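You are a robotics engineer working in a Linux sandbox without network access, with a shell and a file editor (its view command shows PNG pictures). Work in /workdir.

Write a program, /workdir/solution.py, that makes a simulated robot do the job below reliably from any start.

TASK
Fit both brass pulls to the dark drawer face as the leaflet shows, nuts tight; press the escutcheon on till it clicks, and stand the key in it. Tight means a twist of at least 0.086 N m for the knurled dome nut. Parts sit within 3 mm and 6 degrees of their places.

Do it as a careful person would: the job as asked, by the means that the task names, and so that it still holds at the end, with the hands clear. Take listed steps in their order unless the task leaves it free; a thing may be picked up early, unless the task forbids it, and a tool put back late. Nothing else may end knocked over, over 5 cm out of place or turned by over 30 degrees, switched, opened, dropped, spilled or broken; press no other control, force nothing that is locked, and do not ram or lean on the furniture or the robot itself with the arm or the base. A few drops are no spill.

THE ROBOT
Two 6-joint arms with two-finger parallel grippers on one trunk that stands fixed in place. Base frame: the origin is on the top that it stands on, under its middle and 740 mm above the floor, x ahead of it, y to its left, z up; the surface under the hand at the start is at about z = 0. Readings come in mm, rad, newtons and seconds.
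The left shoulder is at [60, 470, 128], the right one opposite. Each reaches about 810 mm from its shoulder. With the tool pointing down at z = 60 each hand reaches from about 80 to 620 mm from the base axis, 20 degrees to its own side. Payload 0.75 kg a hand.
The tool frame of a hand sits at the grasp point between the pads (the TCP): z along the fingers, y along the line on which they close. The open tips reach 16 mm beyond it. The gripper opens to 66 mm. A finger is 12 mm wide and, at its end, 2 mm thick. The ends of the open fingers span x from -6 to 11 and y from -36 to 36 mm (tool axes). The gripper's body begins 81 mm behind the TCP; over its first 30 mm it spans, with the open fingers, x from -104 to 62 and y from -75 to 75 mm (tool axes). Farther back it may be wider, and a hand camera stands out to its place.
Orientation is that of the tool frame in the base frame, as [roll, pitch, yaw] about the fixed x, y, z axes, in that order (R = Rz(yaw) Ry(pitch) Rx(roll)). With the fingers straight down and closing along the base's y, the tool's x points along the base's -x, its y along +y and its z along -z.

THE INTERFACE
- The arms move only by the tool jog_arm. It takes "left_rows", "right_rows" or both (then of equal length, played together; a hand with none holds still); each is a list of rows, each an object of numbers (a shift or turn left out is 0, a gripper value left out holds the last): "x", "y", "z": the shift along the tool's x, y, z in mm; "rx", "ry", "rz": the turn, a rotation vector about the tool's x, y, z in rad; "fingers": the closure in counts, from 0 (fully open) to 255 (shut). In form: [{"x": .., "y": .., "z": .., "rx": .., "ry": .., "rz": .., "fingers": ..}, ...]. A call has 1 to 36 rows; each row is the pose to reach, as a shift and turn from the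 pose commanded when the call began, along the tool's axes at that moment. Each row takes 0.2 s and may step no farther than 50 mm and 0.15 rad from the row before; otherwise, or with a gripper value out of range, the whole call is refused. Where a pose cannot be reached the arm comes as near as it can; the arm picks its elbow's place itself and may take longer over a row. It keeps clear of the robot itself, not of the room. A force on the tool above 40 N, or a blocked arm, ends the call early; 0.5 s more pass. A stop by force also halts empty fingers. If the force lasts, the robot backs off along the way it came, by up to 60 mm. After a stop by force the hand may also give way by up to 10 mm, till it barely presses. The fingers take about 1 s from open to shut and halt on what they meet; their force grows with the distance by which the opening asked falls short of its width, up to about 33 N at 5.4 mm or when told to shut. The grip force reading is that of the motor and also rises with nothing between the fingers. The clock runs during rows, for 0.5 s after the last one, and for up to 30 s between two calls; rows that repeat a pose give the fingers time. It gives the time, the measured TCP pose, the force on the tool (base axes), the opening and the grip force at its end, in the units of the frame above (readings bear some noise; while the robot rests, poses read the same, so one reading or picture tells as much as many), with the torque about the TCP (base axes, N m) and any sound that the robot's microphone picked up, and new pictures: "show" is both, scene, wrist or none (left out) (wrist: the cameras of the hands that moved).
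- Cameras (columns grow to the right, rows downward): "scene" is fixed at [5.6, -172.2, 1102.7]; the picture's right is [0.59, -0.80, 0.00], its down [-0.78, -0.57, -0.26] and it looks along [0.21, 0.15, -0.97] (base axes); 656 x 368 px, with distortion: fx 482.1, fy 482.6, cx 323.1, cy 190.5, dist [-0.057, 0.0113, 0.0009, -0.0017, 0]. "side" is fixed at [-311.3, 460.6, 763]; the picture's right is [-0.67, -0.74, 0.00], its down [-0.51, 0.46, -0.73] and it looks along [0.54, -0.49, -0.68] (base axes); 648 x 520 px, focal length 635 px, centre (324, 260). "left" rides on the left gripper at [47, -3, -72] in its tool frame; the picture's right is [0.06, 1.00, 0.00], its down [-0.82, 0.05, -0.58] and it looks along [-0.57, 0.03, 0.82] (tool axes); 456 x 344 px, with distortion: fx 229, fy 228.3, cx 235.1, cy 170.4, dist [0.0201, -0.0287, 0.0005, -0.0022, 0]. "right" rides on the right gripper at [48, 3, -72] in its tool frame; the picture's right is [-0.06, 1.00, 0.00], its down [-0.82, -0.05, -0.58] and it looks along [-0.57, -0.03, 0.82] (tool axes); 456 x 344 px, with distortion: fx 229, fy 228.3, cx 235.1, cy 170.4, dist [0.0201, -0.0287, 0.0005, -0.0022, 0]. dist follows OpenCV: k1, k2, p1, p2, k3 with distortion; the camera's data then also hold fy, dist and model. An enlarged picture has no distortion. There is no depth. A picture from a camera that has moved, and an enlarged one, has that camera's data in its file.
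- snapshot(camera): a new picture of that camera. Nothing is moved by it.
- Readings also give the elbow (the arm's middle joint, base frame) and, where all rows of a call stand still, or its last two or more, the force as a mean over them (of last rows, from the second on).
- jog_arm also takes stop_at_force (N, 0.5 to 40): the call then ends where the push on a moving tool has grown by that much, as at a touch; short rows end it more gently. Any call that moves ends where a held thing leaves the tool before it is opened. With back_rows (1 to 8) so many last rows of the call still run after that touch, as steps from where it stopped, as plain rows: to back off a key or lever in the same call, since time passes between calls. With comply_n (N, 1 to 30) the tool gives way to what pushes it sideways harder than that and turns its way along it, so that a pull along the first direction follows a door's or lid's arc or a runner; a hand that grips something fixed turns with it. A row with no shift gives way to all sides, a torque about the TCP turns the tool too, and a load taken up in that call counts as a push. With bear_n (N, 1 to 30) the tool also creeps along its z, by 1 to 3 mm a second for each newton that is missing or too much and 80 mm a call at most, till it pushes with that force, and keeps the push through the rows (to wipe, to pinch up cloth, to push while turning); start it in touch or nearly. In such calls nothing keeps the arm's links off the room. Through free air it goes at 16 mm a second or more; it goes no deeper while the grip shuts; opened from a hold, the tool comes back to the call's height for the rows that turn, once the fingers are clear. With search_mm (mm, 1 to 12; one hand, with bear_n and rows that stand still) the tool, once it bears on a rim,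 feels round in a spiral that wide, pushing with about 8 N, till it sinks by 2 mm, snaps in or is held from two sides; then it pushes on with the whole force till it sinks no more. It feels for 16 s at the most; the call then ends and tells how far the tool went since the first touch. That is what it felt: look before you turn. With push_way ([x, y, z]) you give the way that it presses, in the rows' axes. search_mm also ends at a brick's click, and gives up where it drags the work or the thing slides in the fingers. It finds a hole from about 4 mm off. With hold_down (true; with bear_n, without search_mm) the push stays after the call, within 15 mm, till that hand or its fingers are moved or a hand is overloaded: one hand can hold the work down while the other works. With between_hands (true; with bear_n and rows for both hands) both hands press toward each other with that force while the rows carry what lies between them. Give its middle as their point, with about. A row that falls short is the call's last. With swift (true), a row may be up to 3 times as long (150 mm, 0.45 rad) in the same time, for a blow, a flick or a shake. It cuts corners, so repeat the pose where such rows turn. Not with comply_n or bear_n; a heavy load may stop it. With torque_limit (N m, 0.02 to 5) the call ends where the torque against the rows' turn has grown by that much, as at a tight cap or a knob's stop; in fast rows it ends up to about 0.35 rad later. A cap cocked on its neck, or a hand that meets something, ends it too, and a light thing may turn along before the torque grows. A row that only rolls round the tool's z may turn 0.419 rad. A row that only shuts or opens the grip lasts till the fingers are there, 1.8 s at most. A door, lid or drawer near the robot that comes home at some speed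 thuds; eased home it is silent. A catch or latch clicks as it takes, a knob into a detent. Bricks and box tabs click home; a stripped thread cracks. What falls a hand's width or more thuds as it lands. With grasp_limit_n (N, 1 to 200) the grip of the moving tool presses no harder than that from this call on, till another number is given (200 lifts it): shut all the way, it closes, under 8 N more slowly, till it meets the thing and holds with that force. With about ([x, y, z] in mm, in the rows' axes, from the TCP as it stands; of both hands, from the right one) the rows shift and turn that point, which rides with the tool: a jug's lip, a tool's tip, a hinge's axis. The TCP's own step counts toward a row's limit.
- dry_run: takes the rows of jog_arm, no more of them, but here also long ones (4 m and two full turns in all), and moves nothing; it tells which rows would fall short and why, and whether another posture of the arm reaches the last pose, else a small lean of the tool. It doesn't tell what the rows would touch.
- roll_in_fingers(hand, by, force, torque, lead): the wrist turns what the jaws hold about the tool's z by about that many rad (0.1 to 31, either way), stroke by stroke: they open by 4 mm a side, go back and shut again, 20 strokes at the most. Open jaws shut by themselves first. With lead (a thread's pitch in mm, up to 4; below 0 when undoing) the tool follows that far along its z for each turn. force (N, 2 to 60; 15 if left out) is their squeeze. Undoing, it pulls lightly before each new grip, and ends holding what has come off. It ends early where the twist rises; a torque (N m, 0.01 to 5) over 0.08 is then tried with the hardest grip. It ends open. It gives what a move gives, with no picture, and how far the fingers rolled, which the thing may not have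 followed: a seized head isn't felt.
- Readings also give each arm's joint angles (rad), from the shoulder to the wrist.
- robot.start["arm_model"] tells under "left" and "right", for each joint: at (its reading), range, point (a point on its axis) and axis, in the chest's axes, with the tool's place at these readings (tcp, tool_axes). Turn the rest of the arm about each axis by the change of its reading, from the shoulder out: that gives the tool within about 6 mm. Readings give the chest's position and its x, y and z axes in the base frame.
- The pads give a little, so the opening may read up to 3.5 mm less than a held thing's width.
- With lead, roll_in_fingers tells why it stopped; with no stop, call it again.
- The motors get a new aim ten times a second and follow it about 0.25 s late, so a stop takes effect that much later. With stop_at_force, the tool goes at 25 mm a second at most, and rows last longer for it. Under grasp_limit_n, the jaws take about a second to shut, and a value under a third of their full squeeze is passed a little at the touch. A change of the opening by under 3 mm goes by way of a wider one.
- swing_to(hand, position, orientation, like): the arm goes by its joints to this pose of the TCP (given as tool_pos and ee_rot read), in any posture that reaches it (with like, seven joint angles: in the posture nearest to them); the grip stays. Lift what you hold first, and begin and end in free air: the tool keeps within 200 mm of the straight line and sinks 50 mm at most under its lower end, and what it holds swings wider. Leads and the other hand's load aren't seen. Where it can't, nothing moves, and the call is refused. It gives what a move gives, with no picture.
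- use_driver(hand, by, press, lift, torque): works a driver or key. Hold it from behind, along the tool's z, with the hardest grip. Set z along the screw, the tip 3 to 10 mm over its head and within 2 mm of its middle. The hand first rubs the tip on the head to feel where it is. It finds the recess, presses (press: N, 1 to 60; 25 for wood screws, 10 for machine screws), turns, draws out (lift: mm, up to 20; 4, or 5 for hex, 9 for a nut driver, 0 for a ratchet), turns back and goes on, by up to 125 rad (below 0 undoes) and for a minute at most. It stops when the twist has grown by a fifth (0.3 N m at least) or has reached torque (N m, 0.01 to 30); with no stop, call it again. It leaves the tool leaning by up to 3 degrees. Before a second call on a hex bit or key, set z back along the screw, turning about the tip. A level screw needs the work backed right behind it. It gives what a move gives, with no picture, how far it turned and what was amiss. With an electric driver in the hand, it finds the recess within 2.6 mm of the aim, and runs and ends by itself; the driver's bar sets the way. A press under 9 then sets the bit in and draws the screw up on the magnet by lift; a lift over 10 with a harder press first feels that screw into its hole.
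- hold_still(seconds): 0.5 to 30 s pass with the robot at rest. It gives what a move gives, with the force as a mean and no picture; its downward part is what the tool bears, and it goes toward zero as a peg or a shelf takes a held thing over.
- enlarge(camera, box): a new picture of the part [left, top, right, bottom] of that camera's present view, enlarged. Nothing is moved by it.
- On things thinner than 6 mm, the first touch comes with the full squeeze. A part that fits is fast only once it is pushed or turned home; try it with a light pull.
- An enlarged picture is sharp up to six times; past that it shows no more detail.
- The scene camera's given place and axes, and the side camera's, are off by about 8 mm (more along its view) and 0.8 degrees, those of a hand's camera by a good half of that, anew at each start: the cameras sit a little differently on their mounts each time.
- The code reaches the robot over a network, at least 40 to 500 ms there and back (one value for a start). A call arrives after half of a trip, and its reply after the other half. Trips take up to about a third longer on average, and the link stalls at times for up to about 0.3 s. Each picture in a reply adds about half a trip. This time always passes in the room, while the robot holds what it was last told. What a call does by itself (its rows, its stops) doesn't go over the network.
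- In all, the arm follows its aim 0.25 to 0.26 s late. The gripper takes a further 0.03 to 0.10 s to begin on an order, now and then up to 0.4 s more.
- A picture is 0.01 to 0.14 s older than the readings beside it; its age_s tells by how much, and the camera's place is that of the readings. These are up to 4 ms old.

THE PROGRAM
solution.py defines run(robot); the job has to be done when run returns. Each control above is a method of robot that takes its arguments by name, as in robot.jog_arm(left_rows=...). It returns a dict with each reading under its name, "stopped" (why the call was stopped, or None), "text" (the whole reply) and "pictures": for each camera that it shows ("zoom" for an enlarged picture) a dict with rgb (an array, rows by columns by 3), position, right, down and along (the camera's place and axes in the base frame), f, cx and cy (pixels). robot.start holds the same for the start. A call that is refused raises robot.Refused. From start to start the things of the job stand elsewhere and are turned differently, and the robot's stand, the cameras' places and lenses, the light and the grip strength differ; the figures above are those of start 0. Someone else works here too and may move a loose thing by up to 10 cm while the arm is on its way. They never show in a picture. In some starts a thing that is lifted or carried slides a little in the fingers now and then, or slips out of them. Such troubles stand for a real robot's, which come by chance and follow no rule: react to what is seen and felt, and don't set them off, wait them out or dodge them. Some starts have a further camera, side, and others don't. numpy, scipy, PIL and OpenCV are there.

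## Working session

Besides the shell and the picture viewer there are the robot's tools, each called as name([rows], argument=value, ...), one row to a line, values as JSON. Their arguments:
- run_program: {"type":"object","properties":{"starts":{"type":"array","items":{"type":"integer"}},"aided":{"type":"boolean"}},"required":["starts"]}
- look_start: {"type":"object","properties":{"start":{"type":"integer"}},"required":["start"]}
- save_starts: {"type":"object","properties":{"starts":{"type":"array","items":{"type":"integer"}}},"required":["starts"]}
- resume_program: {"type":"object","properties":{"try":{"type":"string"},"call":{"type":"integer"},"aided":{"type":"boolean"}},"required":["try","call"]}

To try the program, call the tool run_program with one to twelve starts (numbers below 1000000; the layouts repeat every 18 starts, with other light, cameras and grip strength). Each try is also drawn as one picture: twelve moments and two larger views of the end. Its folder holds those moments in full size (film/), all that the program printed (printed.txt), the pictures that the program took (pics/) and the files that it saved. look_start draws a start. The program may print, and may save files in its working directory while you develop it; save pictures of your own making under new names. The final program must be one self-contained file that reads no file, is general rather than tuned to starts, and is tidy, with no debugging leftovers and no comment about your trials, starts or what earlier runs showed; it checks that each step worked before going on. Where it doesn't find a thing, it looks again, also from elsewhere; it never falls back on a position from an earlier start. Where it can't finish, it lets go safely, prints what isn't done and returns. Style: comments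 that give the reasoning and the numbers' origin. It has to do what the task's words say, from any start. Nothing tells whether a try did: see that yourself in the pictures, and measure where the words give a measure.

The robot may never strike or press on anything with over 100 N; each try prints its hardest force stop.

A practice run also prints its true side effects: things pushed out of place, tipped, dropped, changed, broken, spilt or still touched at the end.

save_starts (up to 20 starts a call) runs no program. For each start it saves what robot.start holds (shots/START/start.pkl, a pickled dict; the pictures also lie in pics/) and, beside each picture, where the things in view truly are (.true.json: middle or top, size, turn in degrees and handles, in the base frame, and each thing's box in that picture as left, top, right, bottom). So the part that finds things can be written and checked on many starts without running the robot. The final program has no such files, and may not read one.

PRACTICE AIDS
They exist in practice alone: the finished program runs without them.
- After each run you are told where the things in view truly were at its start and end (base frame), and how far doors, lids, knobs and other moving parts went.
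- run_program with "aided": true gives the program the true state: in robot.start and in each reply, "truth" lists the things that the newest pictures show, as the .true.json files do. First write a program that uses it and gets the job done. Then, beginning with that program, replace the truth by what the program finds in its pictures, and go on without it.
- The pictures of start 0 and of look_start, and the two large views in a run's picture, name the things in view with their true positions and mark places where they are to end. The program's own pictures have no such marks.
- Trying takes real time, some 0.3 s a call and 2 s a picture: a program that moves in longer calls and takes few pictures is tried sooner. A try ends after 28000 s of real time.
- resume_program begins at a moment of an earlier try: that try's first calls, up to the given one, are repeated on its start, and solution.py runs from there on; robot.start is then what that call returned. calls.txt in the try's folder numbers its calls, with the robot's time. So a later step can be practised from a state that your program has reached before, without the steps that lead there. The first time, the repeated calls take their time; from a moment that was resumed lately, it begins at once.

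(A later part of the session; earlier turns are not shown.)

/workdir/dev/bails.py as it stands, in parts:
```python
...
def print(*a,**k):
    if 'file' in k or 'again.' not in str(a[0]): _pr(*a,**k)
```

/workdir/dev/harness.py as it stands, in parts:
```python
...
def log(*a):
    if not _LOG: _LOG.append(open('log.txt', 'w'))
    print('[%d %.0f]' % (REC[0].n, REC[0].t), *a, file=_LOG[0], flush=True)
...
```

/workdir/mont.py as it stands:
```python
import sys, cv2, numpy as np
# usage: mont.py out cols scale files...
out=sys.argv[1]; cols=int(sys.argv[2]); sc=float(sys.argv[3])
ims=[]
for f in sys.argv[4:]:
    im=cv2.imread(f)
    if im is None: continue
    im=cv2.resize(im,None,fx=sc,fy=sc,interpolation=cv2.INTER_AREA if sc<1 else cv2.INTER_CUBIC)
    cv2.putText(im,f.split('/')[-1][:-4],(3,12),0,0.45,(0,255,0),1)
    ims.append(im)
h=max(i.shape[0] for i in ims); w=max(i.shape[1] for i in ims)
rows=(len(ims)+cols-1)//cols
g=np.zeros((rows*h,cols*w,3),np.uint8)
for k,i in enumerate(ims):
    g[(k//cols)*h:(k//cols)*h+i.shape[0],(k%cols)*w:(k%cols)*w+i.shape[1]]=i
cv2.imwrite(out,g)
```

run_program(starts=[139,142,147,115,128,135,130,133,134], aided=true)

```text
start 139: the program ran to its end; ended at 826 s after 640 calls; force stops 0; side effects: none; picture: runs/036_start139/film.png
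truly, at the start (base frame, mm): brass backplate middle [286.0, 371.0, 21.0], turned -92.0 degrees; brass bail middle [370.0, 244.0, 12.0], turned 131.0 degrees; brass backplate middle [379.0, 371.0, 19.0], turned -89.0 degrees; brass bail middle [198.0, 389.0, 3.0], turned -90.0 degrees; brass pivot collar middle [427.0, -16.0, 6.0], turned -89.0 degrees; brass pivot collar middle [432.0, -64.0, 6.0], turned 130.0 degrees; brass pivot collar middle [212.0, -221.0, 8.0], turned 90.0 degrees; brass pivot collar middle [137.0, -180.0, 6.0], turned 55.0 degrees; steel drawer key middle [363.0, -356.0, 41.0], turned -90.0 degrees; knurled dome nut middle [189.0, -280.0, 7.0], turned -83.0 degrees; knurled dome nut middle [274.0, -380.0, 16.0], turned 0.0 degrees; knurled dome nut middle [101.0, -334.0, 7.0], turned -173.0 degrees; knurled dome nut middle [228.0, -37.0, 7.0], turned 68.0 degrees; brass escutcheon middle [304.0, -319.0, 10.0], turned -82.0 degrees; brasses leaflet middle [583.0, -89.0, 133.0], turned -85.0 degrees
truly, at the end (base frame, mm): brass backplate middle [321.0, -106.0, 39.0], turned -90.0 degrees; brass bail middle [300.0, -105.0, 40.0], turned -90.0 degrees; brass backplate middle [321.0, 105.0, 39.0], turned -90.0 degrees; brass bail middle [300.0, 105.0, 40.0], turned -90.0 degrees; brass pivot collar middle [427.0, -16.0, 6.0], turned -89.0 degrees; brass pivot collar middle [432.0, -64.0, 6.0], turned 130.0 degrees; brass pivot collar middle [212.0, -221.0, 8.0], turned 90.0 degrees; brass pivot collar middle [137.0, -180.0, 6.0], turned 55.0 degrees; steel drawer key middle [363.0, -356.0, 41.0], turned -90.0 degrees; knurled dome nut middle [189.0, -280.0, 7.0], turned -83.0 degrees; knurled dome nut middle [274.0, -380.0, 16.0],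 turned 0.0 degrees; knurled dome nut middle [101.0, -334.0, 7.0], turned -173.0 degrees; knurled dome nut middle [228.0, -37.0, 7.0], turned 68.0 degrees; brass escutcheon middle [304.0, -319.0, 10.0], turned -82.0 degrees; work gloves middle [598.0, 449.0, 13.0], turned -70.0 degrees; magnifying glass middle [630.0, -460.0, 9.0], turned -115.0 degrees
Trying again, as the backplate is not where it was seen.
Trying again, as the backplate is not where it was seen.
Trying again, as the fingers land on something beside the bail.

start 142: the program ran to its end; ended at 1144 s after 906 calls; force stops 0; side effects: none; picture: runs/036_start142/film.png
truly, at the start (base frame, mm): brass backplate middle [222.0, 485.0, 22.0], turned -90.0 degrees; brass bail middle [353.0, 346.0, 16.0], turned -155.0 degrees; brass backplate middle [321.0, 482.0, 21.0], turned -97.0 degrees; brass bail middle [137.0, 310.0, 3.0], turned 100.0 degrees; brass pivot collar middle [313.0, -377.0, 6.0], turned -100.0 degrees; brass pivot collar middle [148.0, 58.0, 6.0], turned 179.0 degrees; brass pivot collar middle [271.0, -331.0, 6.0], turned 68.0 degrees; brass pivot collar middle [112.0, -205.0, 6.0], turned -139.0 degrees; steel drawer key middle [313.0, -256.0, 41.0], turned -90.0 degrees; knurled dome nut middle [93.0, 64.0, 7.0], turned 149.0 degrees; knurled dome nut middle [167.0, 16.0, 7.0], turned 44.0 degrees; knurled dome nut middle [143.0, -158.0, 7.0], turned -7.0 degrees; knurled dome nut middle [389.0, -27.0, 7.0], turned 69.0 degrees; brass escutcheon middle [247.0, -168.0, 10.0], turned -75.0 degrees; magnifying glass middle [580.0, -360.0, 9.0], turned -115.0 degrees; brasses leaflet middle [532.0, 151.0, 133.0], turned -89.0 degrees
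truly, at the end (base frame, mm): brass backplate middle [271.0, 205.0, 39.0], turned -89.0 degrees; brass bail middle [250.0, 205.0, 40.0], turned -90.0 degrees; brass backplate middle [271.0, -6.0, 39.0], turned -89.0 degrees; brass bail middle [249.0, -5.0, 40.0], turned -89.0 degrees; brass pivot collar middle [313.0, -377.0, 6.0], turned -100.0 degrees; brass pivot collar middle [148.0, 58.0, 6.0], turned 179.0 degrees; brass pivot collar middle [271.0, -331.0, 6.0], turned 68.0 degrees; brass pivot collar middle [112.0, -205.0, 6.0], turned -139.0 degrees; steel drawer key middle [313.0, -256.0, 41.0], turned -90.0 degrees; knurled dome nut middle [93.0, 64.0, 7.0], turned 149.0 degrees; knurled dome nut middle [167.0, 16.0, 7.0], turned 44.0 degrees; knurled dome nut middle [143.0, -158.0, 7.0], turned -7.0 degrees; knurled dome nut middle [389.0, -27.0, 7.0], turned 69.0 degrees; brass escutcheon middle [247.0, -168.0, 10.0], turned -75.0 degrees; work gloves middle [548.0, 549.0, 13.0], turned -70.0 degrees; magnifying glass middle [580.0, -360.0, 9.0], turned -115.0 degrees
Trying again, as the bail has slipped in the fingers.
Trying again, as the left arm stopped: stopped in row 1 (left hand): the held thing left the tool; the commanded pose is now the measured one.
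Trying again, as the fingers land on something beside the bail.
Trying again, as the bail is not where it was seen.
Trying again, as the left arm stopped: stopped in row 3 (left hand): the held thing left the tool; the commanded pose is now the measured one.
Trying again, as the left arm stopped: stopped in row 3 (left hand): the held thing left the tool; the commanded pose is now the measured one.

start 147: the program ran to its end; ended at 777 s after 529 calls; force stops 0; side effects: none; picture: runs/036_start147/film.png
truly, at the start (base frame, mm): brass backplate middle [285.0, 384.0, 21.0], turned -94.0 degrees; brass bail middle [172.0, 221.0, 3.0], turned -171.0 degrees; brass backplate middle [357.0, 385.0, 22.0], turned -90.0 degrees; brass bail middle [437.0, 331.0, 9.0], turned 83.0 degrees; brass pivot collar middle [293.0, -256.0, 15.0], turned 135.0 degrees; brass pivot collar middle [176.0, -355.0, 6.0], turned -133.0 degrees; brass pivot collar middle [209.0, -219.0, 8.0], turned -97.0 degrees; brass pivot collar middle [204.0, -381.0, 8.0], turned 94.0 degrees; steel drawer key middle [363.0, -356.0, 41.0], turned -90.0 degrees; knurled dome nut middle [491.0, -426.0, 7.0], turned -85.0 degrees; knurled dome nut middle [396.0, -41.0, 7.0], turned 86.0 degrees; knurled dome nut middle [117.0, -53.0, 7.0], turned -169.0 degrees; knurled dome nut middle [195.0, -170.0, 7.0], turned 71.0 degrees; brass escutcheon middle [364.0, -283.0, 19.0], turned -83.0 degrees; brasses leaflet middle [556.0, -53.0, 133.0], turned -91.0 degrees
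truly, at the end (base frame, mm): brass backplate middle [321.0, -106.0, 39.0], turned -90.0 degrees; brass bail middle [299.0, -104.0, 40.0], turned -90.0 degrees; brass backplate middle [322.0, 105.0, 39.0], turned -90.0 degrees; brass bail middle [300.0, 105.0, 40.0], turned -90.0 degrees; brass pivot collar middle [293.0, -256.0, 15.0], turned 135.0 degrees; brass pivot collar middle [176.0, -355.0, 6.0], turned -133.0 degrees; brass pivot collar middle [209.0, -219.0, 8.0], turned -97.0 degrees; brass pivot collar middle [204.0, -381.0, 8.0], turned 94.0 degrees; steel drawer key middle [363.0, -356.0, 41.0], turned -90.0 degrees; knurled dome nut middle [491.0, -426.0, 7.0], turned -85.0 degrees; knurled dome nut middle [117.0, -53.0, 7.0], turned -169.0 degrees; knurled dome nut middle [195.0, -170.0, 7.0], turned 71.0 degrees; brass escutcheon middle [364.0, -283.0, 19.0], turned -83.0 degrees; work gloves middle [598.0, 449.0, 13.0], turned -70.0 degrees; magnifying glass middle [630.0, -460.0, 9.0], turned -115.0 degrees

start 115: the program ran to its end; ended at 881 s after 531 calls; force stops 0; side effects: none; picture: runs/036_start115/film.png
truly, at the start (base frame, mm): brass backplate middle [272.0, 285.0, 22.0], turned -90.0 degrees; brass bail middle [168.0, 32.0, 3.0], turned 64.0 degrees; brass backplate middle [369.0, 271.0, 21.0], turned -85.0 degrees; brass bail middle [190.0, 286.0, 7.0], turned -6.0 degrees; brass pivot collar middle [391.0, -99.0, 6.0], turned 159.0 degrees; brass pivot collar middle [213.0, -170.0, 6.0], turned -93.0 degrees; brass pivot collar middle [294.0, -368.0, 15.0], turned -99.0 degrees; brass pivot collar middle [315.0, -428.0, 15.0], turned 178.0 degrees; steel drawer key middle [363.0, -456.0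, 41.0], turned -90.0 degrees; knurled dome nut middle [37.0, -330.0, 7.0], turned 2.0 degrees; knurled dome nut middle [195.0, -277.0, 7.0], turned -77.0 degrees; knurled dome nut middle [541.0, -407.0, 7.0], turned 40.0 degrees; knurled dome nut middle [475.0, -457.0, 7.0], turned 104.0 degrees; brass escutcheon middle [362.0, -350.0, 20.0], turned -95.0 degrees; work gloves middle [598.0, 349.0, 13.0], turned -70.0 degrees; brasses leaflet middle [563.0, -97.0, 133.0], turned -83.0 degrees
truly, at the end (base frame, mm): brass backplate middle [320.0, 5.0, 39.0], turned -90.0 degrees; brass bail middle [299.0, -205.0, 40.0], turned -90.0 degrees; brass backplate middle [321.0, -206.0, 39.0], turned -90.0 degrees; brass bail middle [299.0, 5.0, 40.0], turned -90.0 degrees; brass pivot collar middle [391.0, -99.0, 6.0], turned 159.0 degrees; brass pivot collar middle [213.0, -170.0, 6.0], turned -93.0 degrees; brass pivot collar middle [294.0, -368.0, 15.0], turned -99.0 degrees; brass pivot collar middle [315.0, -428.0, 15.0], turned 178.0 degrees; steel drawer key middle [363.0, -456.0, 41.0], turned -90.0 degrees; knurled dome nut middle [37.0, -330.0, 7.0], turned 2.0 degrees; knurled dome nut middle [195.0, -277.0, 7.0], turned -77.0 degrees; knurled dome nut middle [541.0, -407.0, 7.0], turned 40.0 degrees; knurled dome nut middle [475.0, -457.0, 7.0], turned 104.0 degrees; brass escutcheon middle [362.0, -350.0, 20.0], turned -95.0 degrees; work gloves middle [598.0, 349.0, 13.0], turned -70.0 degrees; magnifying glass middle [630.0, -560.0, 9.0], turned -115.0 degrees
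Trying again, as the bail has shifted in the fingers.

start 128: the program ran to its end; ended at 738 s after 500 calls; force stops 0; side effects: none; picture: runs/036_start128/film.png
truly, at the start (base frame, mm): brass backplate middle [233.0, 416.0, 22.0], turned -80.0 degrees; brass bail middle [125.0, 94.0, 3.0], turned 9.0 degrees; brass backplate middle [307.0, 435.0, 22.0], turned -90.0 degrees; brass bail middle [347.0, 310.0, 12.0], turned 52.0 degrees; brass pivot collar middle [419.0, -211.0, 6.0], turned 101.0 degrees; brass pivot collar middle [335.0, -129.0, 6.0], turned 9.0 degrees; brass pivot collar middle [75.0, -294.0, 6.0], turned -102.0 degrees; brass pivot collar middle [130.0, -46.0, 6.0], turned -76.0 degrees; steel drawer key middle [313.0, -306.0, 41.0], turned -90.0 degrees; knurled dome nut middle [126.0, -175.0, 7.0], turned 151.0 degrees; knurled dome nut middle [248.0, -196.0, 16.0], turned -83.0 degrees; knurled dome nut middle [335.0, -389.0, 7.0], turned -23.0 degrees; knurled dome nut middle [193.0, 45.0, 7.0], turned 168.0 degrees; brass escutcheon middle [311.0, -214.0, 20.0], turned -87.0 degrees; brasses leaflet middle [473.0, 32.0, 133.0], turned -86.0 degrees
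truly, at the end (base frame, mm): brass backplate middle [272.0, -56.0, 39.0], turned -90.0 degrees; brass bail middle [250.0, -54.0, 40.0], turned -89.0 degrees; brass backplate middle [272.0, 155.0, 39.0], turned -90.0 degrees; brass bail middle [250.0, 153.0, 40.0], turned -90.0 degrees; brass pivot collar middle [419.0, -211.0, 6.0], turned 101.0 degrees; brass pivot collar middle [335.0, -129.0, 6.0], turned 9.0 degrees; brass pivot collar middle [75.0, -294.0, 6.0], turned -102.0 degrees; brass pivot collar middle [130.0, -46.0, 6.0], turned -76.0 degrees; steel drawer key middle [313.0, -306.0, 41.0], turned -90.0 degrees; knurled dome nut middle [126.0, -175.0, 7.0], turned 151.0 degrees; knurled dome nut middle [248.0, -196.0, 16.0], turned -83.0 degrees; knurled dome nut middle [335.0, -389.0, 7.0], turned -23.0 degrees; knurled dome nut middle [193.0, 45.0, 7.0], turned 168.0 degrees; brass escutcheon middle [311.0, -214.0, 20.0], turned -87.0 degrees; work gloves middle [548.0, 499.0, 13.0], turned -70.0 degrees; magnifying glass middle [580.0, -410.0, 9.0], turned -115.0 degrees

start 135: the program ran to its end; ended at 705 s after 618 calls; force stops 0; side effects: none; picture: runs/036_start135/film.png
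truly, at the start (base frame, mm): brass backplate middle [222.0, 435.0, 22.0], turned -90.0 degrees; brass bail middle [200.0, 268.0, 15.0], turned 131.0 degrees; brass backplate middle [303.0, 421.0, 22.0], turned -103.0 degrees; brass bail middle [107.0, 293.0, 3.0], turned 91.0 degrees; brass pivot collar middle [184.0, 129.0, 6.0], turned -64.0 degrees; brass pivot collar middle [378.0, -330.0, 6.0], turned 20.0 degrees; brass pivot collar middle [31.0, -273.0, 6.0], turned 101.0 degrees; brass pivot collar middle [239.0, -426.0, 6.0], turned 161.0 degrees; steel drawer key middle [313.0, -306.0, 41.0], turned -90.0 degrees; knurled dome nut middle [134.0, -174.0, 7.0], turned -84.0 degrees; knurled dome nut middle [60.0, -122.0, 7.0], turned -20.0 degrees; knurled dome nut middle [347.0, -12.0, 7.0], turned -53.0 degrees; knurled dome nut middle [176.0, -158.0, 16.0], turned -179.0 degrees; brass escutcheon middle [243.0, -249.0, 10.0], turned -92.0 degrees; brasses leaflet middle [494.0, 44.0, 133.0], turned -85.0 degrees; work gloves middle [548.0, 499.0, 13.0], turned -70.0 degrees
truly, at the end (base frame, mm): brass backplate middle [271.0, -56.0, 39.0], turned -90.0 degrees; brass bail middle [250.0, -56.0, 40.0], turned -90.0 degrees; brass backplate middle [271.0, 155.0, 39.0], turned -90.0 degrees; brass bail middle [250.0, 154.0, 40.0], turned -90.0 degrees; brass pivot collar middle [184.0, 129.0, 6.0], turned -64.0 degrees; brass pivot collar middle [378.0, -330.0, 6.0], turned 20.0 degrees; brass pivot collar middle [31.0, -273.0, 6.0], turned 101.0 degrees; brass pivot collar middle [239.0, -426.0, 6.0], turned 161.0 degrees; steel drawer key middle [313.0, -306.0, 41.0], turned -90.0 degrees; knurled dome nut middle [134.0, -174.0, 7.0], turned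 -84.0 degrees; knurled dome nut middle [60.0, -122.0, 7.0], turned -20.0 degrees; knurled dome nut middle [347.0, -12.0, 7.0], turned -53.0 degrees; knurled dome nut middle [176.0, -158.0, 16.0], turned -179.0 degrees; brass escutcheon middle [243.0, -249.0, 10.0], turned -92.0 degrees; work gloves middle [548.0, 499.0, 13.0], turned -70.0 degrees; magnifying glass middle [580.0, -410.0, 9.0], turned -115.0 degrees

start 130: the program ran to its end; ended at 824 s after 583 calls; force stops 0; side effects: none; picture: runs/036_start130/film.png
truly, at the start (base frame, mm): brass backplate middle [272.0, 385.0, 22.0], turned -90.0 degrees; brass bail middle [353.0, 222.0, 18.0], turned 126.0 degrees; brass backplate middle [347.0, 365.0, 22.0], turned -83.0 degrees; brass bail middle [176.0, 335.0, 3.0], turned -17.0 degrees; brass pivot collar middle [141.0, -58.0, 6.0], turned 47.0 degrees; brass pivot collar middle [178.0, -342.0, 6.0], turned 42.0 degrees; brass pivot collar middle [91.0, -92.0, 6.0], turned -157.0 degrees; brass pivot collar middle [184.0, -260.0, 6.0], turned 39.0 degrees; steel drawer key middle [363.0, -356.0, 41.0], turned -90.0 degrees; knurled dome nut middle [384.0, 77.0, 7.0], turned 140.0 degrees; knurled dome nut middle [475.0, -216.0, 7.0], turned 20.0 degrees; knurled dome nut middle [294.0, -351.0, 16.0], turned -23.0 degrees; knurled dome nut middle [110.0, -271.0, 7.0], turned -1.0 degrees; brass escutcheon middle [311.0, -265.0, 10.0], turned -94.0 degrees; brasses leaflet middle [535.0, 40.0, 133.0], turned -97.0 degrees
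truly, at the end (base frame, mm): brass backplate middle [321.0, 105.0, 39.0], turned -90.0 degrees; brass bail middle [209.0, 78.0, 3.0], turned -154.0 degrees; brass backplate middle [320.0, -105.0, 39.0], turned -90.0 degrees; brass bail middle [298.0, -105.0, 40.0], turned -90.0 degrees; brass pivot collar middle [141.0, -58.0, 6.0], turned 47.0 degrees; brass pivot collar middle [178.0, -342.0, 6.0], turned 42.0 degrees; brass pivot collar middle [91.0, -92.0, 6.0], turned -157.0 degrees; brass pivot collar middle [184.0, -260.0, 6.0], turned 39.0 degrees; steel drawer key middle [363.0, -356.0, 41.0], turned -90.0 degrees; knurled dome nut middle [384.0, 77.0, 7.0], turned 140.0 degrees; knurled dome nut middle [475.0, -216.0, 7.0], turned 20.0 degrees; knurled dome nut middle [294.0, -351.0, 16.0], turned -23.0 degrees; knurled dome nut middle [110.0, -271.0, 7.0], turned -1.0 degrees; brass escutcheon middle [311.0, -265.0, 10.0], turned -94.0 degrees; work gloves middle [598.0, 449.0, 13.0], turned -70.0 degrees; magnifying glass middle [630.0, -460.0, 9.0], turned -115.0 degrees
Trying again, as the left arm stopped: stopped in row 9 (left hand): the held thing left the tool; the commanded pose is now the measured one.

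start 133: the program ran to its end; ended at 670 s after 473 calls; force stops 0; side effects: none; picture: runs/036_start133/film.png
truly, at the start (base frame, mm): brass backplate middle [272.0, 285.0, 22.0], turned -90.0 degrees; brass bail middle [168.0, 32.0, 3.0], turned 64.0 degrees; brass backplate middle [369.0, 271.0, 21.0], turned -85.0 degrees; brass bail middle [190.0, 286.0, 7.0], turned -6.0 degrees; brass pivot collar middle [391.0, -99.0, 6.0], turned 159.0 degrees; brass pivot collar middle [213.0, -170.0, 6.0], turned -93.0 degrees; brass pivot collar middle [294.0, -368.0, 15.0], turned -99.0 degrees; brass pivot collar middle [315.0, -428.0, 15.0], turned 178.0 degrees; steel drawer key middle [363.0, -456.0, 41.0], turned -90.0 degrees; knurled dome nut middle [541.0, -407.0, 7.0], turned 40.0 degrees; knurled dome nut middle [475.0, -457.0, 7.0], turned 104.0 degrees; brass escutcheon middle [362.0, -350.0, 20.0], turned -95.0 degrees; brasses leaflet middle [563.0, -97.0, 133.0], turned -83.0 degrees; magnifying glass middle [630.0, -560.0, 9.0], turned -115.0 degrees
truly, at the end (base frame, mm): brass backplate middle [321.0, 5.0, 39.0], turned -90.0 degrees; brass bail middle [299.0, -205.0, 40.0], turned -90.0 degrees; brass backplate middle [321.0, -205.0, 39.0], turned -90.0 degrees; brass bail middle [300.0, 4.0, 40.0], turned -90.0 degrees; brass pivot collar middle [391.0, -99.0, 6.0], turned 159.0 degrees; brass pivot collar middle [213.0, -170.0, 6.0], turned -93.0 degrees; brass pivot collar middle [294.0, -368.0, 15.0], turned -99.0 degrees; brass pivot collar middle [315.0, -428.0, 15.0], turned 178.0 degrees; steel drawer key middle [363.0, -456.0, 41.0], turned -90.0 degrees; knurled dome nut middle [37.0, -330.0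, 7.0], turned 2.0 degrees; knurled dome nut middle [195.0, -277.0, 7.0], turned -77.0 degrees; knurled dome nut middle [541.0, -407.0, 7.0], turned 40.0 degrees; knurled dome nut middle [475.0, -457.0, 7.0], turned 104.0 degrees; brass escutcheon middle [362.0, -350.0, 20.0], turned -95.0 degrees; work gloves middle [598.0, 349.0, 13.0], turned -70.0 degrees; magnifying glass middle [630.0, -560.0, 9.0], turned -115.0 degrees

start 134: the program ran to its end; ended at 1242 s after 746 calls; force stops 0; side effects: none; picture: runs/036_start134/film.png
truly, at the start (base frame, mm): brass backplate middle [273.0, 373.0, 22.0], turned -87.0 degrees; brass bail middle [161.0, 65.0, 3.0], turned 67.0 degrees; brass backplate middle [381.0, 368.0, 19.0], turned -85.0 degrees; brass bail middle [178.0, 193.0, 3.0], turned -169.0 degrees; brass pivot collar middle [290.0, -372.0, 15.0], turned 159.0 degrees; brass pivot collar middle [308.0, -189.0, 6.0], turned -91.0 degrees; brass pivot collar middle [193.0, -414.0, 6.0], turned 110.0 degrees; brass pivot collar middle [497.0, -290.0, 6.0], turned 56.0 degrees; steel drawer key middle [363.0, -356.0, 41.0], turned -90.0 degrees; knurled dome nut middle [240.0, -70.0, 7.0], turned -177.0 degrees; knurled dome nut middle [375.0, -68.0, 7.0], turned 7.0 degrees; knurled dome nut middle [174.0, -335.0, 7.0], turned -94.0 degrees; knurled dome nut middle [163.0, -198.0, 7.0], turned 117.0 degrees; brass escutcheon middle [291.0, -301.0, 10.0], turned -117.0 degrees; brasses leaflet middle [535.0, -9.0, 133.0], turned -86.0 degrees
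truly, at the end (base frame, mm): brass backplate middle [321.0, 105.0, 39.0], turned -89.0 degrees; brass bail middle [299.0, 105.0, 40.0], turned -90.0 degrees; brass backplate middle [321.0, -106.0, 39.0], turned -90.0 degrees; brass bail middle [299.0, -106.0, 40.0], turned -90.0 degrees; brass pivot collar middle [290.0, -372.0, 15.0], turned 159.0 degrees; brass pivot collar middle [308.0, -189.0, 6.0], turned -91.0 degrees; brass pivot collar middle [193.0, -414.0, 6.0], turned 110.0 degrees; brass pivot collar middle [497.0, -290.0, 6.0], turned 56.0 degrees; steel drawer key middle [363.0, -356.0, 41.0], turned -90.0 degrees; knurled dome nut middle [179.0, -108.0, 7.0], turned 177.0 degrees; knurled dome nut middle [174.0, -335.0, 7.0], turned -94.0 degrees; knurled dome nut middle [163.0, -198.0, 7.0], turned 117.0 degrees; brass escutcheon middle [291.0, -301.0, 10.0], turned -117.0 degrees; work gloves middle [598.0, 449.0, 13.0], turned -70.0 degrees; magnifying glass middle [630.0, -460.0, 9.0], turned -115.0 degrees
Trying again, as the bail has slipped in the fingers.
Trying again, as the left arm stopped: stopped in row 1 (left hand): the held thing left the tool; the commanded pose is now the measured one.
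Trying again, as the bail has slipped in the fingers.
Trying again, as the left arm stopped: stopped in row 1 (left hand): the held thing left the tool; the commanded pose is now the measured one.
Trying again, as the bail is not where it was seen.
Trying again, as the bail is not where it was seen.
```

```bash
cd /workdir; grep -h -E 'SEAT|TROUBLE|DONE|Traceback|END|Error' runs/036_start130/log.txt | grep -v 'TROUBLE again' | cut -c1-170; tail -30 runs/036_start130/log.txt | cut -c1-200; cat runs/036_start130/printed.txt | head
```

```text
[136 193] DONE backplate t=193
[183 271] DONE backplate t=271
[217 322] SEAT left 0 1.26 0.64 -0.6 0.93 300.0 105.0 40.0 -90.0 0
[239 349] SEAT left 1 0.91 -0.03 -0.8 0.92 299.0 105.0 40.0 -90.0 0
[264 382] SEAT left 2 1.41 0.44 -0.7 0.93 299.0 104.0 40.0 -90.0 0
[276 398] TROUBLE the left arm stopped: stopped in row 9 (left hand): the held thing left the tool; the commanded pose is now the measured one
[357 518] SEAT left 0 2.01 -1.24 -1.8 0.77 280.0 114.0 40.0 -77.0 0
[383 555] SEAT left 1 0.75 0.36 -0.3 0.63 277.0 114.0 39.0 -77.0 2
[412 592] SEAT left 2 0.53 0.34 -0.7 0.64 276.0 113.0 39.0 -77.0 3
[413 594] DONE bail t=594
[461 665] SEAT right 0 0.51 -0.86 0.2 0.98 298.0 -106.0 40.0 -90.0 0
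[483 692] SEAT right 1 0.64 -0.38 0.3 0.97 298.0 -106.0 40.0 -90.0 0
[507 724] SEAT right 2 0.70 -0.17 0.2 0.97 299.0 -106.0 40.0 -90.0 0
[530 754] SEAT right 0 2.24 -1.05 0.0 0.95 298.0 -108.0 40.0 -90.0 0
[555 786] SEAT right 1 2.01 -1.16 0.0 0.97 298.0 -107.0 40.0 -90.0 0
[579 817] SEAT right 2 -0.05 -0.74 0.4 0.97 298.0 -105.0 40.0 -90.0 0
[580 819] DONE bail t=819
[583 824] END cpu 33
[543 770]   in hand moved [-0.3 -0.4  0.9] [-0.2 -1.4  0. ] gap 7.1
[549 779]    settle in 5 [ 0.6 -0.1  4.5]
[550 781]    sink 8.5 [-0.4 -1.4 -4. ] [-2 -2  0]
[550 781]    lower left 0.0
[555 786]    fit is_seen bail [323.5 -95.   40. ] y-88 t0 0.97
[555 786] SEAT right 1 2.01 -1.16 0.0 0.97 298.0 -107.0 40.0 -90.0 0
[555 786] TROUBLE again
[555 786] CHECK free_hands
[557 788] CHECK bail
[557 788]  PICK bail right [323.5 -95.   40. ] y-88 t0 tool t0 q5 -0.5
[561 791]    fit pick bail [323.6 -95.1  40.4] y-88 t0 0.97
[562 793]    settle in 0 [ 1.1  2.6 14.5]
[563 795]    sink 14.0 [-0.4  0.1  1. ] [-2 -2  2]
[564 797]    sink 3.0 [0.2 0.8 0.4] [1 0 2]
[564 797]    lower left 0.4
[565 798]    shut 7.1
[566 799]   held [  4.2 -38.   13.2] y0 t180 gap 6.8 21.5
[566 799] CHECK mount
[566 799]  MOUNT bail right [324.6 -92.9  40. ]
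[568 803]    fit in_hand bail [405.8 -92.8  76.5] y-89 t2 0.62
[568 803]   in hand moved [-0.6 -0.3 -0.1] [-0.1 -1.6  0.2] gap 6.8
[572 809]    settle in 3 [ 0.1 -0.   3.3]
[573 810]    settle in 1 [0.6 1.4 8.8]
[574 812]    sink 8.8 [-0.7 -0.5 -0.6] [-1 -2  6]
[574 812]    lower left -0.6
[579 817]    fit is_seen bail [323.9 -92.9  40. ] y-88 t0 0.97
[579 817] SEAT right 2 -0.05 -0.74 0.4 0.97 298.0 -105.0 40.0 -90.0 0
[580 819] DONE bail t=819
[580 819] CHECK free_hands
[583 824] END cpu 33
Trying again, as the left arm stopped: stopped in row 9 (left hand): the held thing left the tool; the commanded pose is now the measured one.
```

```bash
cd /workdir && cat > dev/w5.py <<'E'
import glob,re,numpy as np,sys
rows=[]
for f in sorted(glob.glob('runs/035*/log.txt')+glob.glob('runs/036*/log.txt')):
    for l in open(f):
        if ' SEAT ' in l:
            w=l.split(); i=w.index('SEAT')
            rows.append((w[i+1],int(w[i+2]),*map(float,w[i+3:i+12])))
for arm in('left','right',None):
  for v in range(3):
    r=np.array([x[2:] for x in rows if (arm is None or x[0]==arm) and x[1]==v and x[5]>.55])
    print(arm,v,len(r),'dx %.2f±%.2f dy %.2f±%.2f ang %.1f'%(r[:,0].mean(),r[:,0].std(),r[:,1].mean(),r[:,1].std(),r[:,2].std()),'rms %.2f'%np.sqrt((r[:,:2]**2).sum(1).mean()),'>2.5:',(np.hypot(r[:,0],r[:,1])>2.5).sum(),'>2:',(np.hypot(r[:,0],r[:,1])>2).sum())
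for x in rows:
    if x[5]<.8 or np.hypot(x[2],x[3])>2.2: print(x)
E
python dev/w5.py
```

```text
left 0 26 dx 0.98±0.91 dy 0.47±0.58 ang 0.5 rms 1.53 >2.5: 3 >2: 5
left 1 23 dx 0.49±1.22 dy 0.25±0.38 ang 0.4 rms 1.39 >2.5: 1 >2: 2
left 2 21 dx 0.89±0.85 dy 0.52±0.38 ang 0.3 rms 1.39 >2.5: 2 >2: 2
right 0 14 dx 0.66±1.21 dy 0.14±0.68 ang 0.2 rms 1.54 >2.5: 0 >2: 3
right 1 17 dx 0.61±0.68 dy 0.12±0.51 ang 0.2 rms 1.05 >2.5: 0 >2: 2
right 2 19 dx 0.17±0.80 dy 0.23±0.52 ang 0.3 rms 0.99 >2.5: 0 >2: 0
None 0 40 dx 0.87±1.04 dy 0.36±0.64 ang 0.5 rms 1.53 >2.5: 3 >2: 8
None 1 40 dx 0.54±1.02 dy 0.20±0.44 ang 0.4 rms 1.25 >2.5: 1 >2: 4
None 2 40 dx 0.55±0.90 dy 0.38±0.47 ang 0.4 rms 1.22 >2.5: 2 >2: 2
('left', 1, -2.09, -0.86, -0.3, 0.95, 298.0, 8.0, 40.0, -90.0, 0.0)
('left', 2, 2.49, 1.01, 0.0, 0.89, 250.0, 153.0, 40.0, -90.0, 0.0)
('left', 1, 3.51, 0.66, 0.1, 0.85, 250.0, 152.0, 40.0, -89.0, 0.0)
('left', 2, 2.56, 1.25, -0.2, 0.82, 250.0, 153.0, 40.0, -90.0, 0.0)
('left', 0, 2.01, -1.24, -1.8, 0.77, 280.0, 114.0, 40.0, -77.0, 0.0)
('left', 1, 0.75, 0.36, -0.3, 0.63, 277.0, 114.0, 39.0, -77.0, 2.0)
('left', 2, 0.53, 0.34, -0.7, 0.64, 276.0, 113.0, 39.0, -77.0, 3.0)
('right', 0, 2.24, -1.05, 0.0, 0.95, 298.0, -108.0, 40.0, -90.0, 0.0)
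('right', 1, 2.01, -1.16, 0.0, 0.97, 298.0, -107.0, 40.0, -90.0, 0.0)
('left', 0, 2.38, 1.25, -0.5, 0.93, 300.0, 103.0, 40.0, -90.0, 0.0)
('left', 0, 2.83, 0.74, 0.7, 0.98, 250.0, -58.0, 40.0, -90.0, 0.0)
('left', 0, 2.54, 0.76, 0.2, 0.93, 250.0, -7.0, 40.0, -89.0, 0.0)
```

```bash
cd /workdir && awk -F'[][ ]' '$2>=264 && $2<=425' runs/036_start130/log.txt | grep -v -E 'settle|CHECK|lower left' | cut -c1-170 | head -110
```

```text
[264 382]    fit is_seen bail [319.5 115.6  40. ] y-89 t0 0.93
[264 382] SEAT left 2 1.41 0.44 -0.7 0.93 299.0 104.0 40.0 -90.0 0
[264 382] TROUBLE again
[266 384]  PICK bail left [319.5 115.6  40. ] y-89 t0 tool t0 q5 0.6
[270 387]    fit pick bail [319.2 115.4  40. ] y-89 t0 0.90
[272 391]    sink 13.4 [ 0.8 -2.   0.3] [0 2 2]
[273 392]    sink 2.3 [ 0.7 -1.5 -0.8] [-2  1  2]
[274 394]    shut 7.0
[275 395]   held [ 4.9 38.  12. ] y180 t179 gap 6.9 20.8
[275 395]  MOUNT bail left [319. 117.  40.]
[276 398]    !! ['stopped in row 9 (left hand): the held thing left the tool; the commanded pose is now the measured one']
[276 398] TROUBLE the left arm stopped: stopped in row 9 (left hand): the held thing left the tool; the commanded pose is now the measured one
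[317 457]  sighted [ 366. -119.   55.] 24 ->
[319 461]  sighted [ 376. -343.   55.] 21 -> 377,-344/25
[322 463]  identify ['key'] [ 377. -345.   55.] -> 0.88 key [ 375.  -343.    11.8] y91 t1
[322 463]   keyway [ 375.  -343.    11.8] y91 t1 2 204
[322 463]   keyway [ 375.  -343.    11.8] y-89 t1 2 282
[322 463] stock b119,-264/14 b193,-251/18 b306,-339/14 b145,-51/20 b189,-333/19 b483,-199/16 b320,-253/49 b384,92/16 b94,-85/21 b347,231/71 b267,114/25 b354,287/25 b284,1
[324 466]  sighted [ 321. -253.   10.] 50 -> 321,-253/52
[327 469]  identify ['bac', 'bai', 'esc'] [ 322. -253.   10.] -> 0.93 escutcheon [ 319.5 -253.4    9.8] y-92 t2
[330 476]  sighted [348. 232.  10.] 71 -> 348,233/74
[333 478]  identify ['bac', 'bai', 'esc'] [349. 234.  10.] -> 0.95 bail [334.3 224.9  12.5] y128 t26
[333 478]   ways square_grips 1 best 3.4
[333 478]  PICK bail left [334.3 224.9  12.5] y128 t26 tool t26 q5 0.0
[337 485]    fit pick bail [334.7 224.5  12.5] y128 t26 0.93
[341 491]    sink 10.7 [-0.  -1.5 -0.7] [-4  5  0]
[342 493]    sink -0.7 [-0.1 -1.   0.3] [ 2 -2 -3]
[343 494]    shut 7.0
[344 495]   held [  3.9 -38.   13.5] y0 t180 gap 7.0 21.4
[344 495]  MOUNT bail left [319. 117.  40.]
[346 503]    fit in_hand bail [239.  117.2  74. ] y-89 t0 0.98
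[346 503]   in hand moved [0.6 0.  0.4] [ 0.1  0.3 -0. ] gap 7.0
[351 511]    sink 10.5 [-0.8 -0.2 -2.7] [-2  4  5]
[352 512]    sink 1.3 [-0.7 -0.5 -2.7] [ 0 -1  4]
[357 518]    fit is_seen bail [317.8 114.9  40. ] y-90 t0 0.77
[357 518] SEAT left 0 2.01 -1.24 -1.8 0.77 280.0 114.0 40.0 -77.0 0
[357 518] TROUBLE again
[359 519]  PICK bail left [317.8 114.9  40. ] y-90 t0 tool t0 q5 0.6
[364 528]    fit pick bail [317.5 113.3  40.2] y-91 t0 0.64
[369 536]    sink 13.4 [ 1.4 -1.6  3.5] [0 1 3]
[370 538]    sink 5.5 [ 0.6 -0.1 -0.8] [-2  4  2]
[371 539]    shut 7.4
[372 541]   held [ 3.6 38.  11.9] y179 t180 gap 7.4 21.3
[372 541]  MOUNT bail left [319. 117.  40.]
[374 543]    fit in_hand bail [399.  117.2  76.1] y-90 t2 0.93
[374 543]   in hand moved [-0.4  0.  -0.5] [-0.1 -1.9  1. ] gap 7.4
[378 550]    sink 6.2 [-0.2  0.1 -1.5] [-2  4  2]
[383 555]    fit is_seen bail [319.4 116.2  40. ] y-89 t0 0.63
[383 555] SEAT left 1 0.75 0.36 -0.3 0.63 277.0 114.0 39.0 -77.0 2
[383 555] TROUBLE again
[385 557]  PICK bail left [319.4 116.2  40. ] y-89 t0 tool t0 q5 0.6
[389 560]    fit pick bail [319.5 116.   40.3] y-89 t0 0.62
[394 568]    sink 13.3 [ 1.1 -0.6  1.1] [-1  1  2]
[395 570]    sink 3.1 [ 0.3  0.  -1.1] [0 2 4]
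[396 571]    shut 7.0
[397 573]   held [ 3.  38.  11.7] y-180 t180 gap 7.0 20.9
[397 573]  MOUNT bail left [319. 117.  40.]
[399 575]    fit in_hand bail [263.4  58.7  75.8] y-89 t2 0.94
[399 575]   in hand moved [ 0.2 -0.1 -1.4] [-0.4 -1.  -0.1] gap 7.0
[407 587]    sink 5.1 [0.3 0.4 2.6] [-4  6  1]
[412 592]    fit is_seen bail [319.4 116.5  40. ] y-89 t0 0.64
[412 592] SEAT left 2 0.53 0.34 -0.7 0.64 276.0 113.0 39.0 -77.0 3
[413 594] DONE bail t=594
[415 596]  sighted [285. 155.  42.] 25 -> 287,157/8
[418 598]  identify [] [287. 157.  42.] -> 0.00 None None
[420 600]  sighted [285. 155.  42.] 25 ->
[422 603]  sighted [267. 139.  42.] 28 -> 268,124/66
[425 605]  identify ['bac', 'bai', 'esc'] [268. 124.  42.] -> 0.95 bail [295.2 128.4  40.1] y-76 t4
[425 605]  PICK bail left [295.2 128.4  40.1] y-76 t4 tool t4 q5 0.2
```

```bash
cd /workdir && cat dev/pp.py; ls runs/036_start130/pics | tail -60 | tr '\n' ' '
```

```text
# pp.py RUN a b [cols] [scale] [all]: the program's enlarged pictures of a final-build run, by number
import sys,glob,subprocess
r,a,b=sys.argv[1],int(sys.argv[2]),int(sys.argv[3]); n=lambda f:int(f.split('/')[-1].split('_')[0])
fs=sorted((f for f in glob.glob('runs/%s/pics/*%s.png'%(r,'' if len(sys.argv)>6 else 'zoom')) if a<=n(f)<=b),key=n)
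print(len(fs),[n(f) for f in fs]); subprocess.run(['python','mont.py','v/o.png',(sys.argv[4:]+['5'])[0],(sys.argv[5:]+['0.6'])[0]]+fs)
427_zoom.json 427_zoom.png 433_zoom.json 433_zoom.png 444_zoom.json 444_zoom.png 457_zoom.json 457_zoom.png 460_left.json 460_left.png 461_zoom.json 461_zoom.png 463_zoom.json 463_zoom.png 466_left.json 466_left.png 468_left.json 468_left.png 469_zoom.json 469_zoom.png 471_zoom.json 471_zoom.png 475_zoom.json 475_zoom.png 492_zoom.json 492_zoom.png 498_zoom.json 498_zoom.png 508_zoom.json 508_zoom.png 515_zoom.json 515_zoom.png 523_zoom.json 523_zoom.png 531_zoom.json 531_zoom.png 537_zoom.json 537_zoom.png 547_zoom.json 547_zoom.png 556_zoom.json 556_zoom.png 562_zoom.json 562_zoom.png 569_zoom.json 569_zoom.png 580_zoom.json 580_zoom.png 586_zoom.json 586_zoom.png 593_zoom.json 593_zoom.png 606_zoom.json 606_zoom.png 612_zoom.json 612_zoom.png 619_zoom.json 619_zoom.png 630_zoom.json 630_zoom.png 
```

```bash
cd /workdir && awk -F'[][ ]' '$2>=425 && $2<=462' runs/036_start130/log.txt | grep -v -E 'settle|CHECK|lower left' | cut -c1-170 | head -40; grep -h stock runs/036_start130/log.txt | tail -1; python dev/pp.py 036_start130 335 480 6 0.55
```

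```text
[425 605]  identify ['bac', 'bai', 'esc'] [268. 124.  42.] -> 0.95 bail [295.2 128.4  40.1] y-76 t4
[425 605]  PICK bail left [295.2 128.4  40.1] y-76 t4 tool t4 q5 0.2
[429 611]    fit pick bail [295.2 128.5  40.2] y-76 t4 0.97
[431 615]    sink 12.5 [ 0.3 -2.4  4.4] [-2  3  1]
[432 617]    sink 6.8 [-0.3 -1.4  0.8] [-3  5  2]
[433 619]    shut 7.0
[434 620]   held [ 4.6 38.  13.7] y180 t180 gap 7.0 21.1
[434 620]  PUT bail left [229.8   5.5   3.1] y-85 t0 tool t-0
[437 627]    sink 13.2 [ -66.  -117.2  -33.3] [0 3 4]
[440 631]  PICK bail right [230.1   6.1   4. ] y-85 t0 tool t-0 q5 -0.3
[445 641]    fit pick bail [229.3   7.2   4. ] y-86 t0 0.93
[447 645]    sink 14.7 [ 0.2 -0.   0. ] [-1 -2  2]
[448 646]    shut 7.3
[449 648]   held [  2.9 -38.   12.6] y-0 t180 gap 7.3 21.7
[449 648]  MOUNT bail right [324.6 -92.9  40. ]
[451 652]    fit in_hand bail [405.5 -92.9  74.9] y-90 t3 0.94
[451 652]   in hand moved [-0.2 -0.3  1.7] [-1.1 -3.2  0.9] gap 7.3
[455 659]    sink 13.4 [-0.6 -0.4 -4. ] [-2 -3  2]
[456 660]    sink 0.0 [-0.6 -0.9 -4. ] [ 0  2 -1]
[461 665]    fit is_seen bail [323.8 -93.5  40. ] y-88 t0 0.98
[461 665] SEAT right 0 0.51 -0.86 0.2 0.98 298.0 -106.0 40.0 -90.0 0
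[461 665] TROUBLE again
[322 463] stock b119,-264/14 b193,-251/18 b306,-339/14 b145,-51/20 b189,-333/19 b483,-199/16 b320,-253/49 b384,92/16 b94,-85/21 b347,231/71 b267,114/25 b354,287/25 b284,155/24 b283,92/18 b266,138/27 s375,-343/25
20 [361, 363, 366, 368, 372, 374, 378, 388, 400, 407, 418, 427, 433, 444, 457, 461, 463, 469, 471, 475]
```

```bash
cd /workdir && cat src/80_job.py
```

```text
# ---------------------------------------------------------------- knowing the bench

# Poses for the survey, as for fanned(). Between them the two hands see the whole bench.
# They stay above anything on it, and the upper arm never leans back toward the wall.
SWEEP = [(15, 330, 240, 12), (8, 450, 235, 10), (40, 460, 235, 10), (68, 450, 225, 10),
         (58, 320, 240, 12), (75, 230, 260, 25), (96, 258, 255, 16), (0, 230, 260, 25)]
PARKED = (5, 300, 240, 10)
# Calibration views of the studs, as (wrist roll, tilt, distance). Most are close to the
# postures used in fitting; the tilted and far ones tell the joints' errors apart.
STUDIES = [(0, 0, 170), (0, 0.3, 230), (1.2, -0.25, 180), (1.2, 0, 170), (2.5, 0, 175), (1.6, 0.3, 260),
           (0, -0.3, 200), (-1.2, 0, 170), (-1.6, 0.3, 240), (-2.5, 0, 175)]


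class Bench:
    """The two arms, the drawer face and the loose things, as far as they are known."""

    def __init__(self, robot):
        self.sounds = []        # all that the microphone has picked up, word by word
        self.arms = [Arm(robot, name, self.sounds) for name in ("left", "right")]
        self.room = Room(self.arms)
        self.face = None
        self.things = []
        self.fitted = []        # (kind, pose) of the parts on the drawer face

    def park(self, arm):
        if length(arm.tool.p - fanned(arm, *PARKED).p) > 30:
            self.room.go(arm, fanned(arm, *PARKED), rest=0)

    def use(self, arm):
        """Only one arm is ever over the middle of the bench."""
        for other in self.arms:
            if other is not arm:
                self.park(other)
        return arm

    def refurnish(self):
        self.room.furnish([(thing.place, thing.radius, thing.height) for thing in self.things])

    def sweep(self, arm, shift=0.0):
        """The survey's pictures from one hand, with the headings shifted by some degrees."""
        views = []
        self.use(arm).grip(WIDEST)
        for heading, *rest in SWEEP:
            pose = fanned(arm, heading + shift, *rest)
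            if self.room.admits(arm, pose):
                self.room.go(arm, pose)
                views.append(arm.look())
        return views

    def study(self, arm):
        """Wide and enlarged pictures of the studs that the arm can work on."""
        places = [self.face((x, 4, 10)) for x in (-105, 105)]
        places = [place for place in places if length((place - arm.shoulder)[:2]) < 610]
        views = []
        self.use(arm)
        for n, (roll, tilt, distance) in enumerate(STUDIES):
            for place in np.roll(places, n, axis=0):
                heading = angle_about(UP, X_AXIS, place - arm.shoulder)
                pose = sighting_pose(arm, place, heading + roll, tilt, distance)
                if self.room.admits(arm, pose):
                    self.room.go(arm, pose)
                    views += [arm.look(), arm.look(place, 130)]
                    break
        return views

    def learn(self):
        """Surveys the bench, and calibrates both arms against the drawer face."""
        for arm in self.arms:
            arm.anchor()
            self.park(arm)
        survey = {arm: self.sweep(arm) for arm in self.arms}
        fingers = {arm: fit_mount(arm, survey[arm]) for arm in self.arms}
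        for arm in self.arms:
            balance_colours(arm, survey[arm])
        everything = sum(survey.values(), [])
        self.face, _ = calibrate(self.arms, survey, fingers, rough_face(everything), [None])
        self.room.chart(everything, self.face)
        self.things = sightings(everything, self.room)
        self.refurnish()
        views = {arm: survey[arm] + self.study(arm) for arm in self.arms[::-1]}
        for arm in self.arms:
            reconcile(arm, views[arm])
        self.face, misfit = calibrate(self.arms, views, fingers, self.face, [None, 6, 4, 3, 2])
        if misfit > 1:
            raise Trouble("the pictures of the drawer face do not agree with one another")
        self.room.chart(everything, self.face)
        self.take_stock(everything)
        self.room.open |= self.room.board       # from now on, a part might fall there

    def fixed_brass(self):
        """Points on the studs, the escutcheon's pins and the parts that are fitted."""
        pins = [KEYHOLE + (x, 0, z) for x in (-16, 16) for z in (1, PIN_HEIGHT)]
        return np.concatenate([self.face(np.r_[pins, *(STUDS + UP * z for z in range(2, 22, 3))])]
                              + [pose(kind.shape.cloud) for kind, pose in self.fitted])

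    def known_brass(self):
        loose = [thing.pose(thing.kind.shape.cloud) for thing in self.things if thing.pose and thing.metal == "brass"]
        return np.concatenate([self.fixed_brass()] + loose)

    def screened(self, view):
        """The view with the known brass left out, as it would merge with that of a part beside it."""
        mask = np.zeros(view.hidden.shape, np.uint8)
        points = self.known_brass()
        for pixel, reach in zip(view.pixels(points), np.linalg.norm(points - view.camera.p, axis=1)):
            cv2.circle(mask, np.int32(pixel).tolist(), int(3.8 * view.lens[0, 0] / reach) + 2, 1, -1)
        view.hidden = view.hidden | (mask > 0)
        return view

    def look(self, arm, point=None, size=0.0, metal="brass"):
        view = arm.look(point, size)
        return self.screened(view) if metal == "brass" else view

    def take_stock(self, views):
        self.things = []        # so that only the fixed brass is screened
        self.things = sightings([self.screened(view) for view in views], self.room)
        self.refurnish()
        # Gloves and stains can pass for steel, and would be given the tall key's berth.
        for thing in sorted(self.things, key=lambda thing: -thing.size):
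            if thing.metal == "steel" and thing in self.things:
                if any(other.kind is KEY for other in self.things):
                    self.things.remove(thing)
                else:
                    self.examine(thing)
        self.refurnish()

    def survey(self):
        """Looks the whole bench over again, from other places than before."""
        shift = DICE.uniform(-8, 8)
        self.take_stock([view for arm in self.arms for view in self.sweep(arm, shift)])

    def approach(self, thing, tilt):
        """Takes the nearest arm that can see the thing to one viewpoint; gives both."""
        for arm in sorted(self.arms, key=lambda arm: length(arm.shoulder - thing.place)):
            poses = viewpoints(self.room, arm, thing.place, thing.size, tilt)
            if poses:
                if self.use(arm).gap < WIDEST - 3:
                    arm.grip(WIDEST)
                self.room.go(arm, poses[0])
                return arm, poses[1]
        raise Trouble("neither arm can get a view of it")

    def sighted(self, view, thing, within):
        """The patches in a wide picture that are near a thing and not known as other things."""
        others = [other for other in self.things if other is not thing and not other.pose]
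        return [seen for seen in sightings([view], self.room)
                if seen.metal == thing.metal and length(seen.place - thing.place) < within
                and not any(other.covers(seen) for other in others)]

    def examine(self, thing):
        """Finds out from close by what a thing is and how it lies, or else forgets it."""
        seen, part = thing, None
        for attempt, tilt in enumerate((0.25 if thing.metal == "steel" else 0.1, 0.4, -0.15)):
            arm, second = self.approach(seen, tilt)
            expected, wide = seen.place, self.look(arm)
            seen = min(self.sighted(wide, thing, 130), default=None,      # it may have been moved by 10 cm
                       key=lambda seen: length(seen.place - thing.place) - seen.size / 2)
            if seen is None:
                if not thing.kind:
                    break
                seen = thing
            elif length(seen.place - expected) < 35:
                field = max(seen.size + 35, 70)
                views = [self.look(arm, seen.place, field)]
                self.room.go(arm, second)
                views.append(self.look(arm, seen.place, field))
                score, kind, pose = identify([kind for kind in HOLDS if seen.may_be(kind)], views, seen, self.face)
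                # A neighbour's brass spoils some of a plate's outline, but nothing else fits the rest.
                if score > 0.7 - 0.08 * attempt * (kind is PLATE):
                    part = Thing.known(kind, oriented(kind, pose, views, thing.face_down), views)
                    part.next = thing.next
                    break
        self.things = [other for other in self.things
                       if other is not thing and not (part and part.covers(other) and not other.pose)]
        self.things += [part] if part else []
        # What is left of the patch beside the part is another one that touches it.
        rest = self.sighted(self.screened(wide), seen, seen.size / 2) if part and part.kind is not KEY else []
        self.things += rest
        self.refurnish()
        for other in rest:
            if other in self.things:
                self.examine(other)

    def find(self, kind):
        """A loose part of that kind, with its pose known.

        One that lies on the drawer face comes first, as it may block a seat. Otherwise it is
        the one farthest to the side: those in the middle, which either arm can take, are
        best kept for the seats that are left over."""
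        for attempt in range(3):
            while True:
                likely = [thing for thing in self.things if thing.may_be(kind)]
                # A bail's thin wire may have shown in pieces only.
                likely = likely or [thing for thing in self.things if not thing.kind and thing.metal == kind.metal]
                if not likely:
                    break
                thing = max(likely, key=lambda thing: (self.room.at(self.room.board, thing.place),
                                                       thing.next, abs(thing.place[1])))
                if thing.pose:
                    return thing
                self.examine(thing)
            if attempt < 2:
                self.survey()
        raise Missing(f"no {kind.name} is to be found")
```

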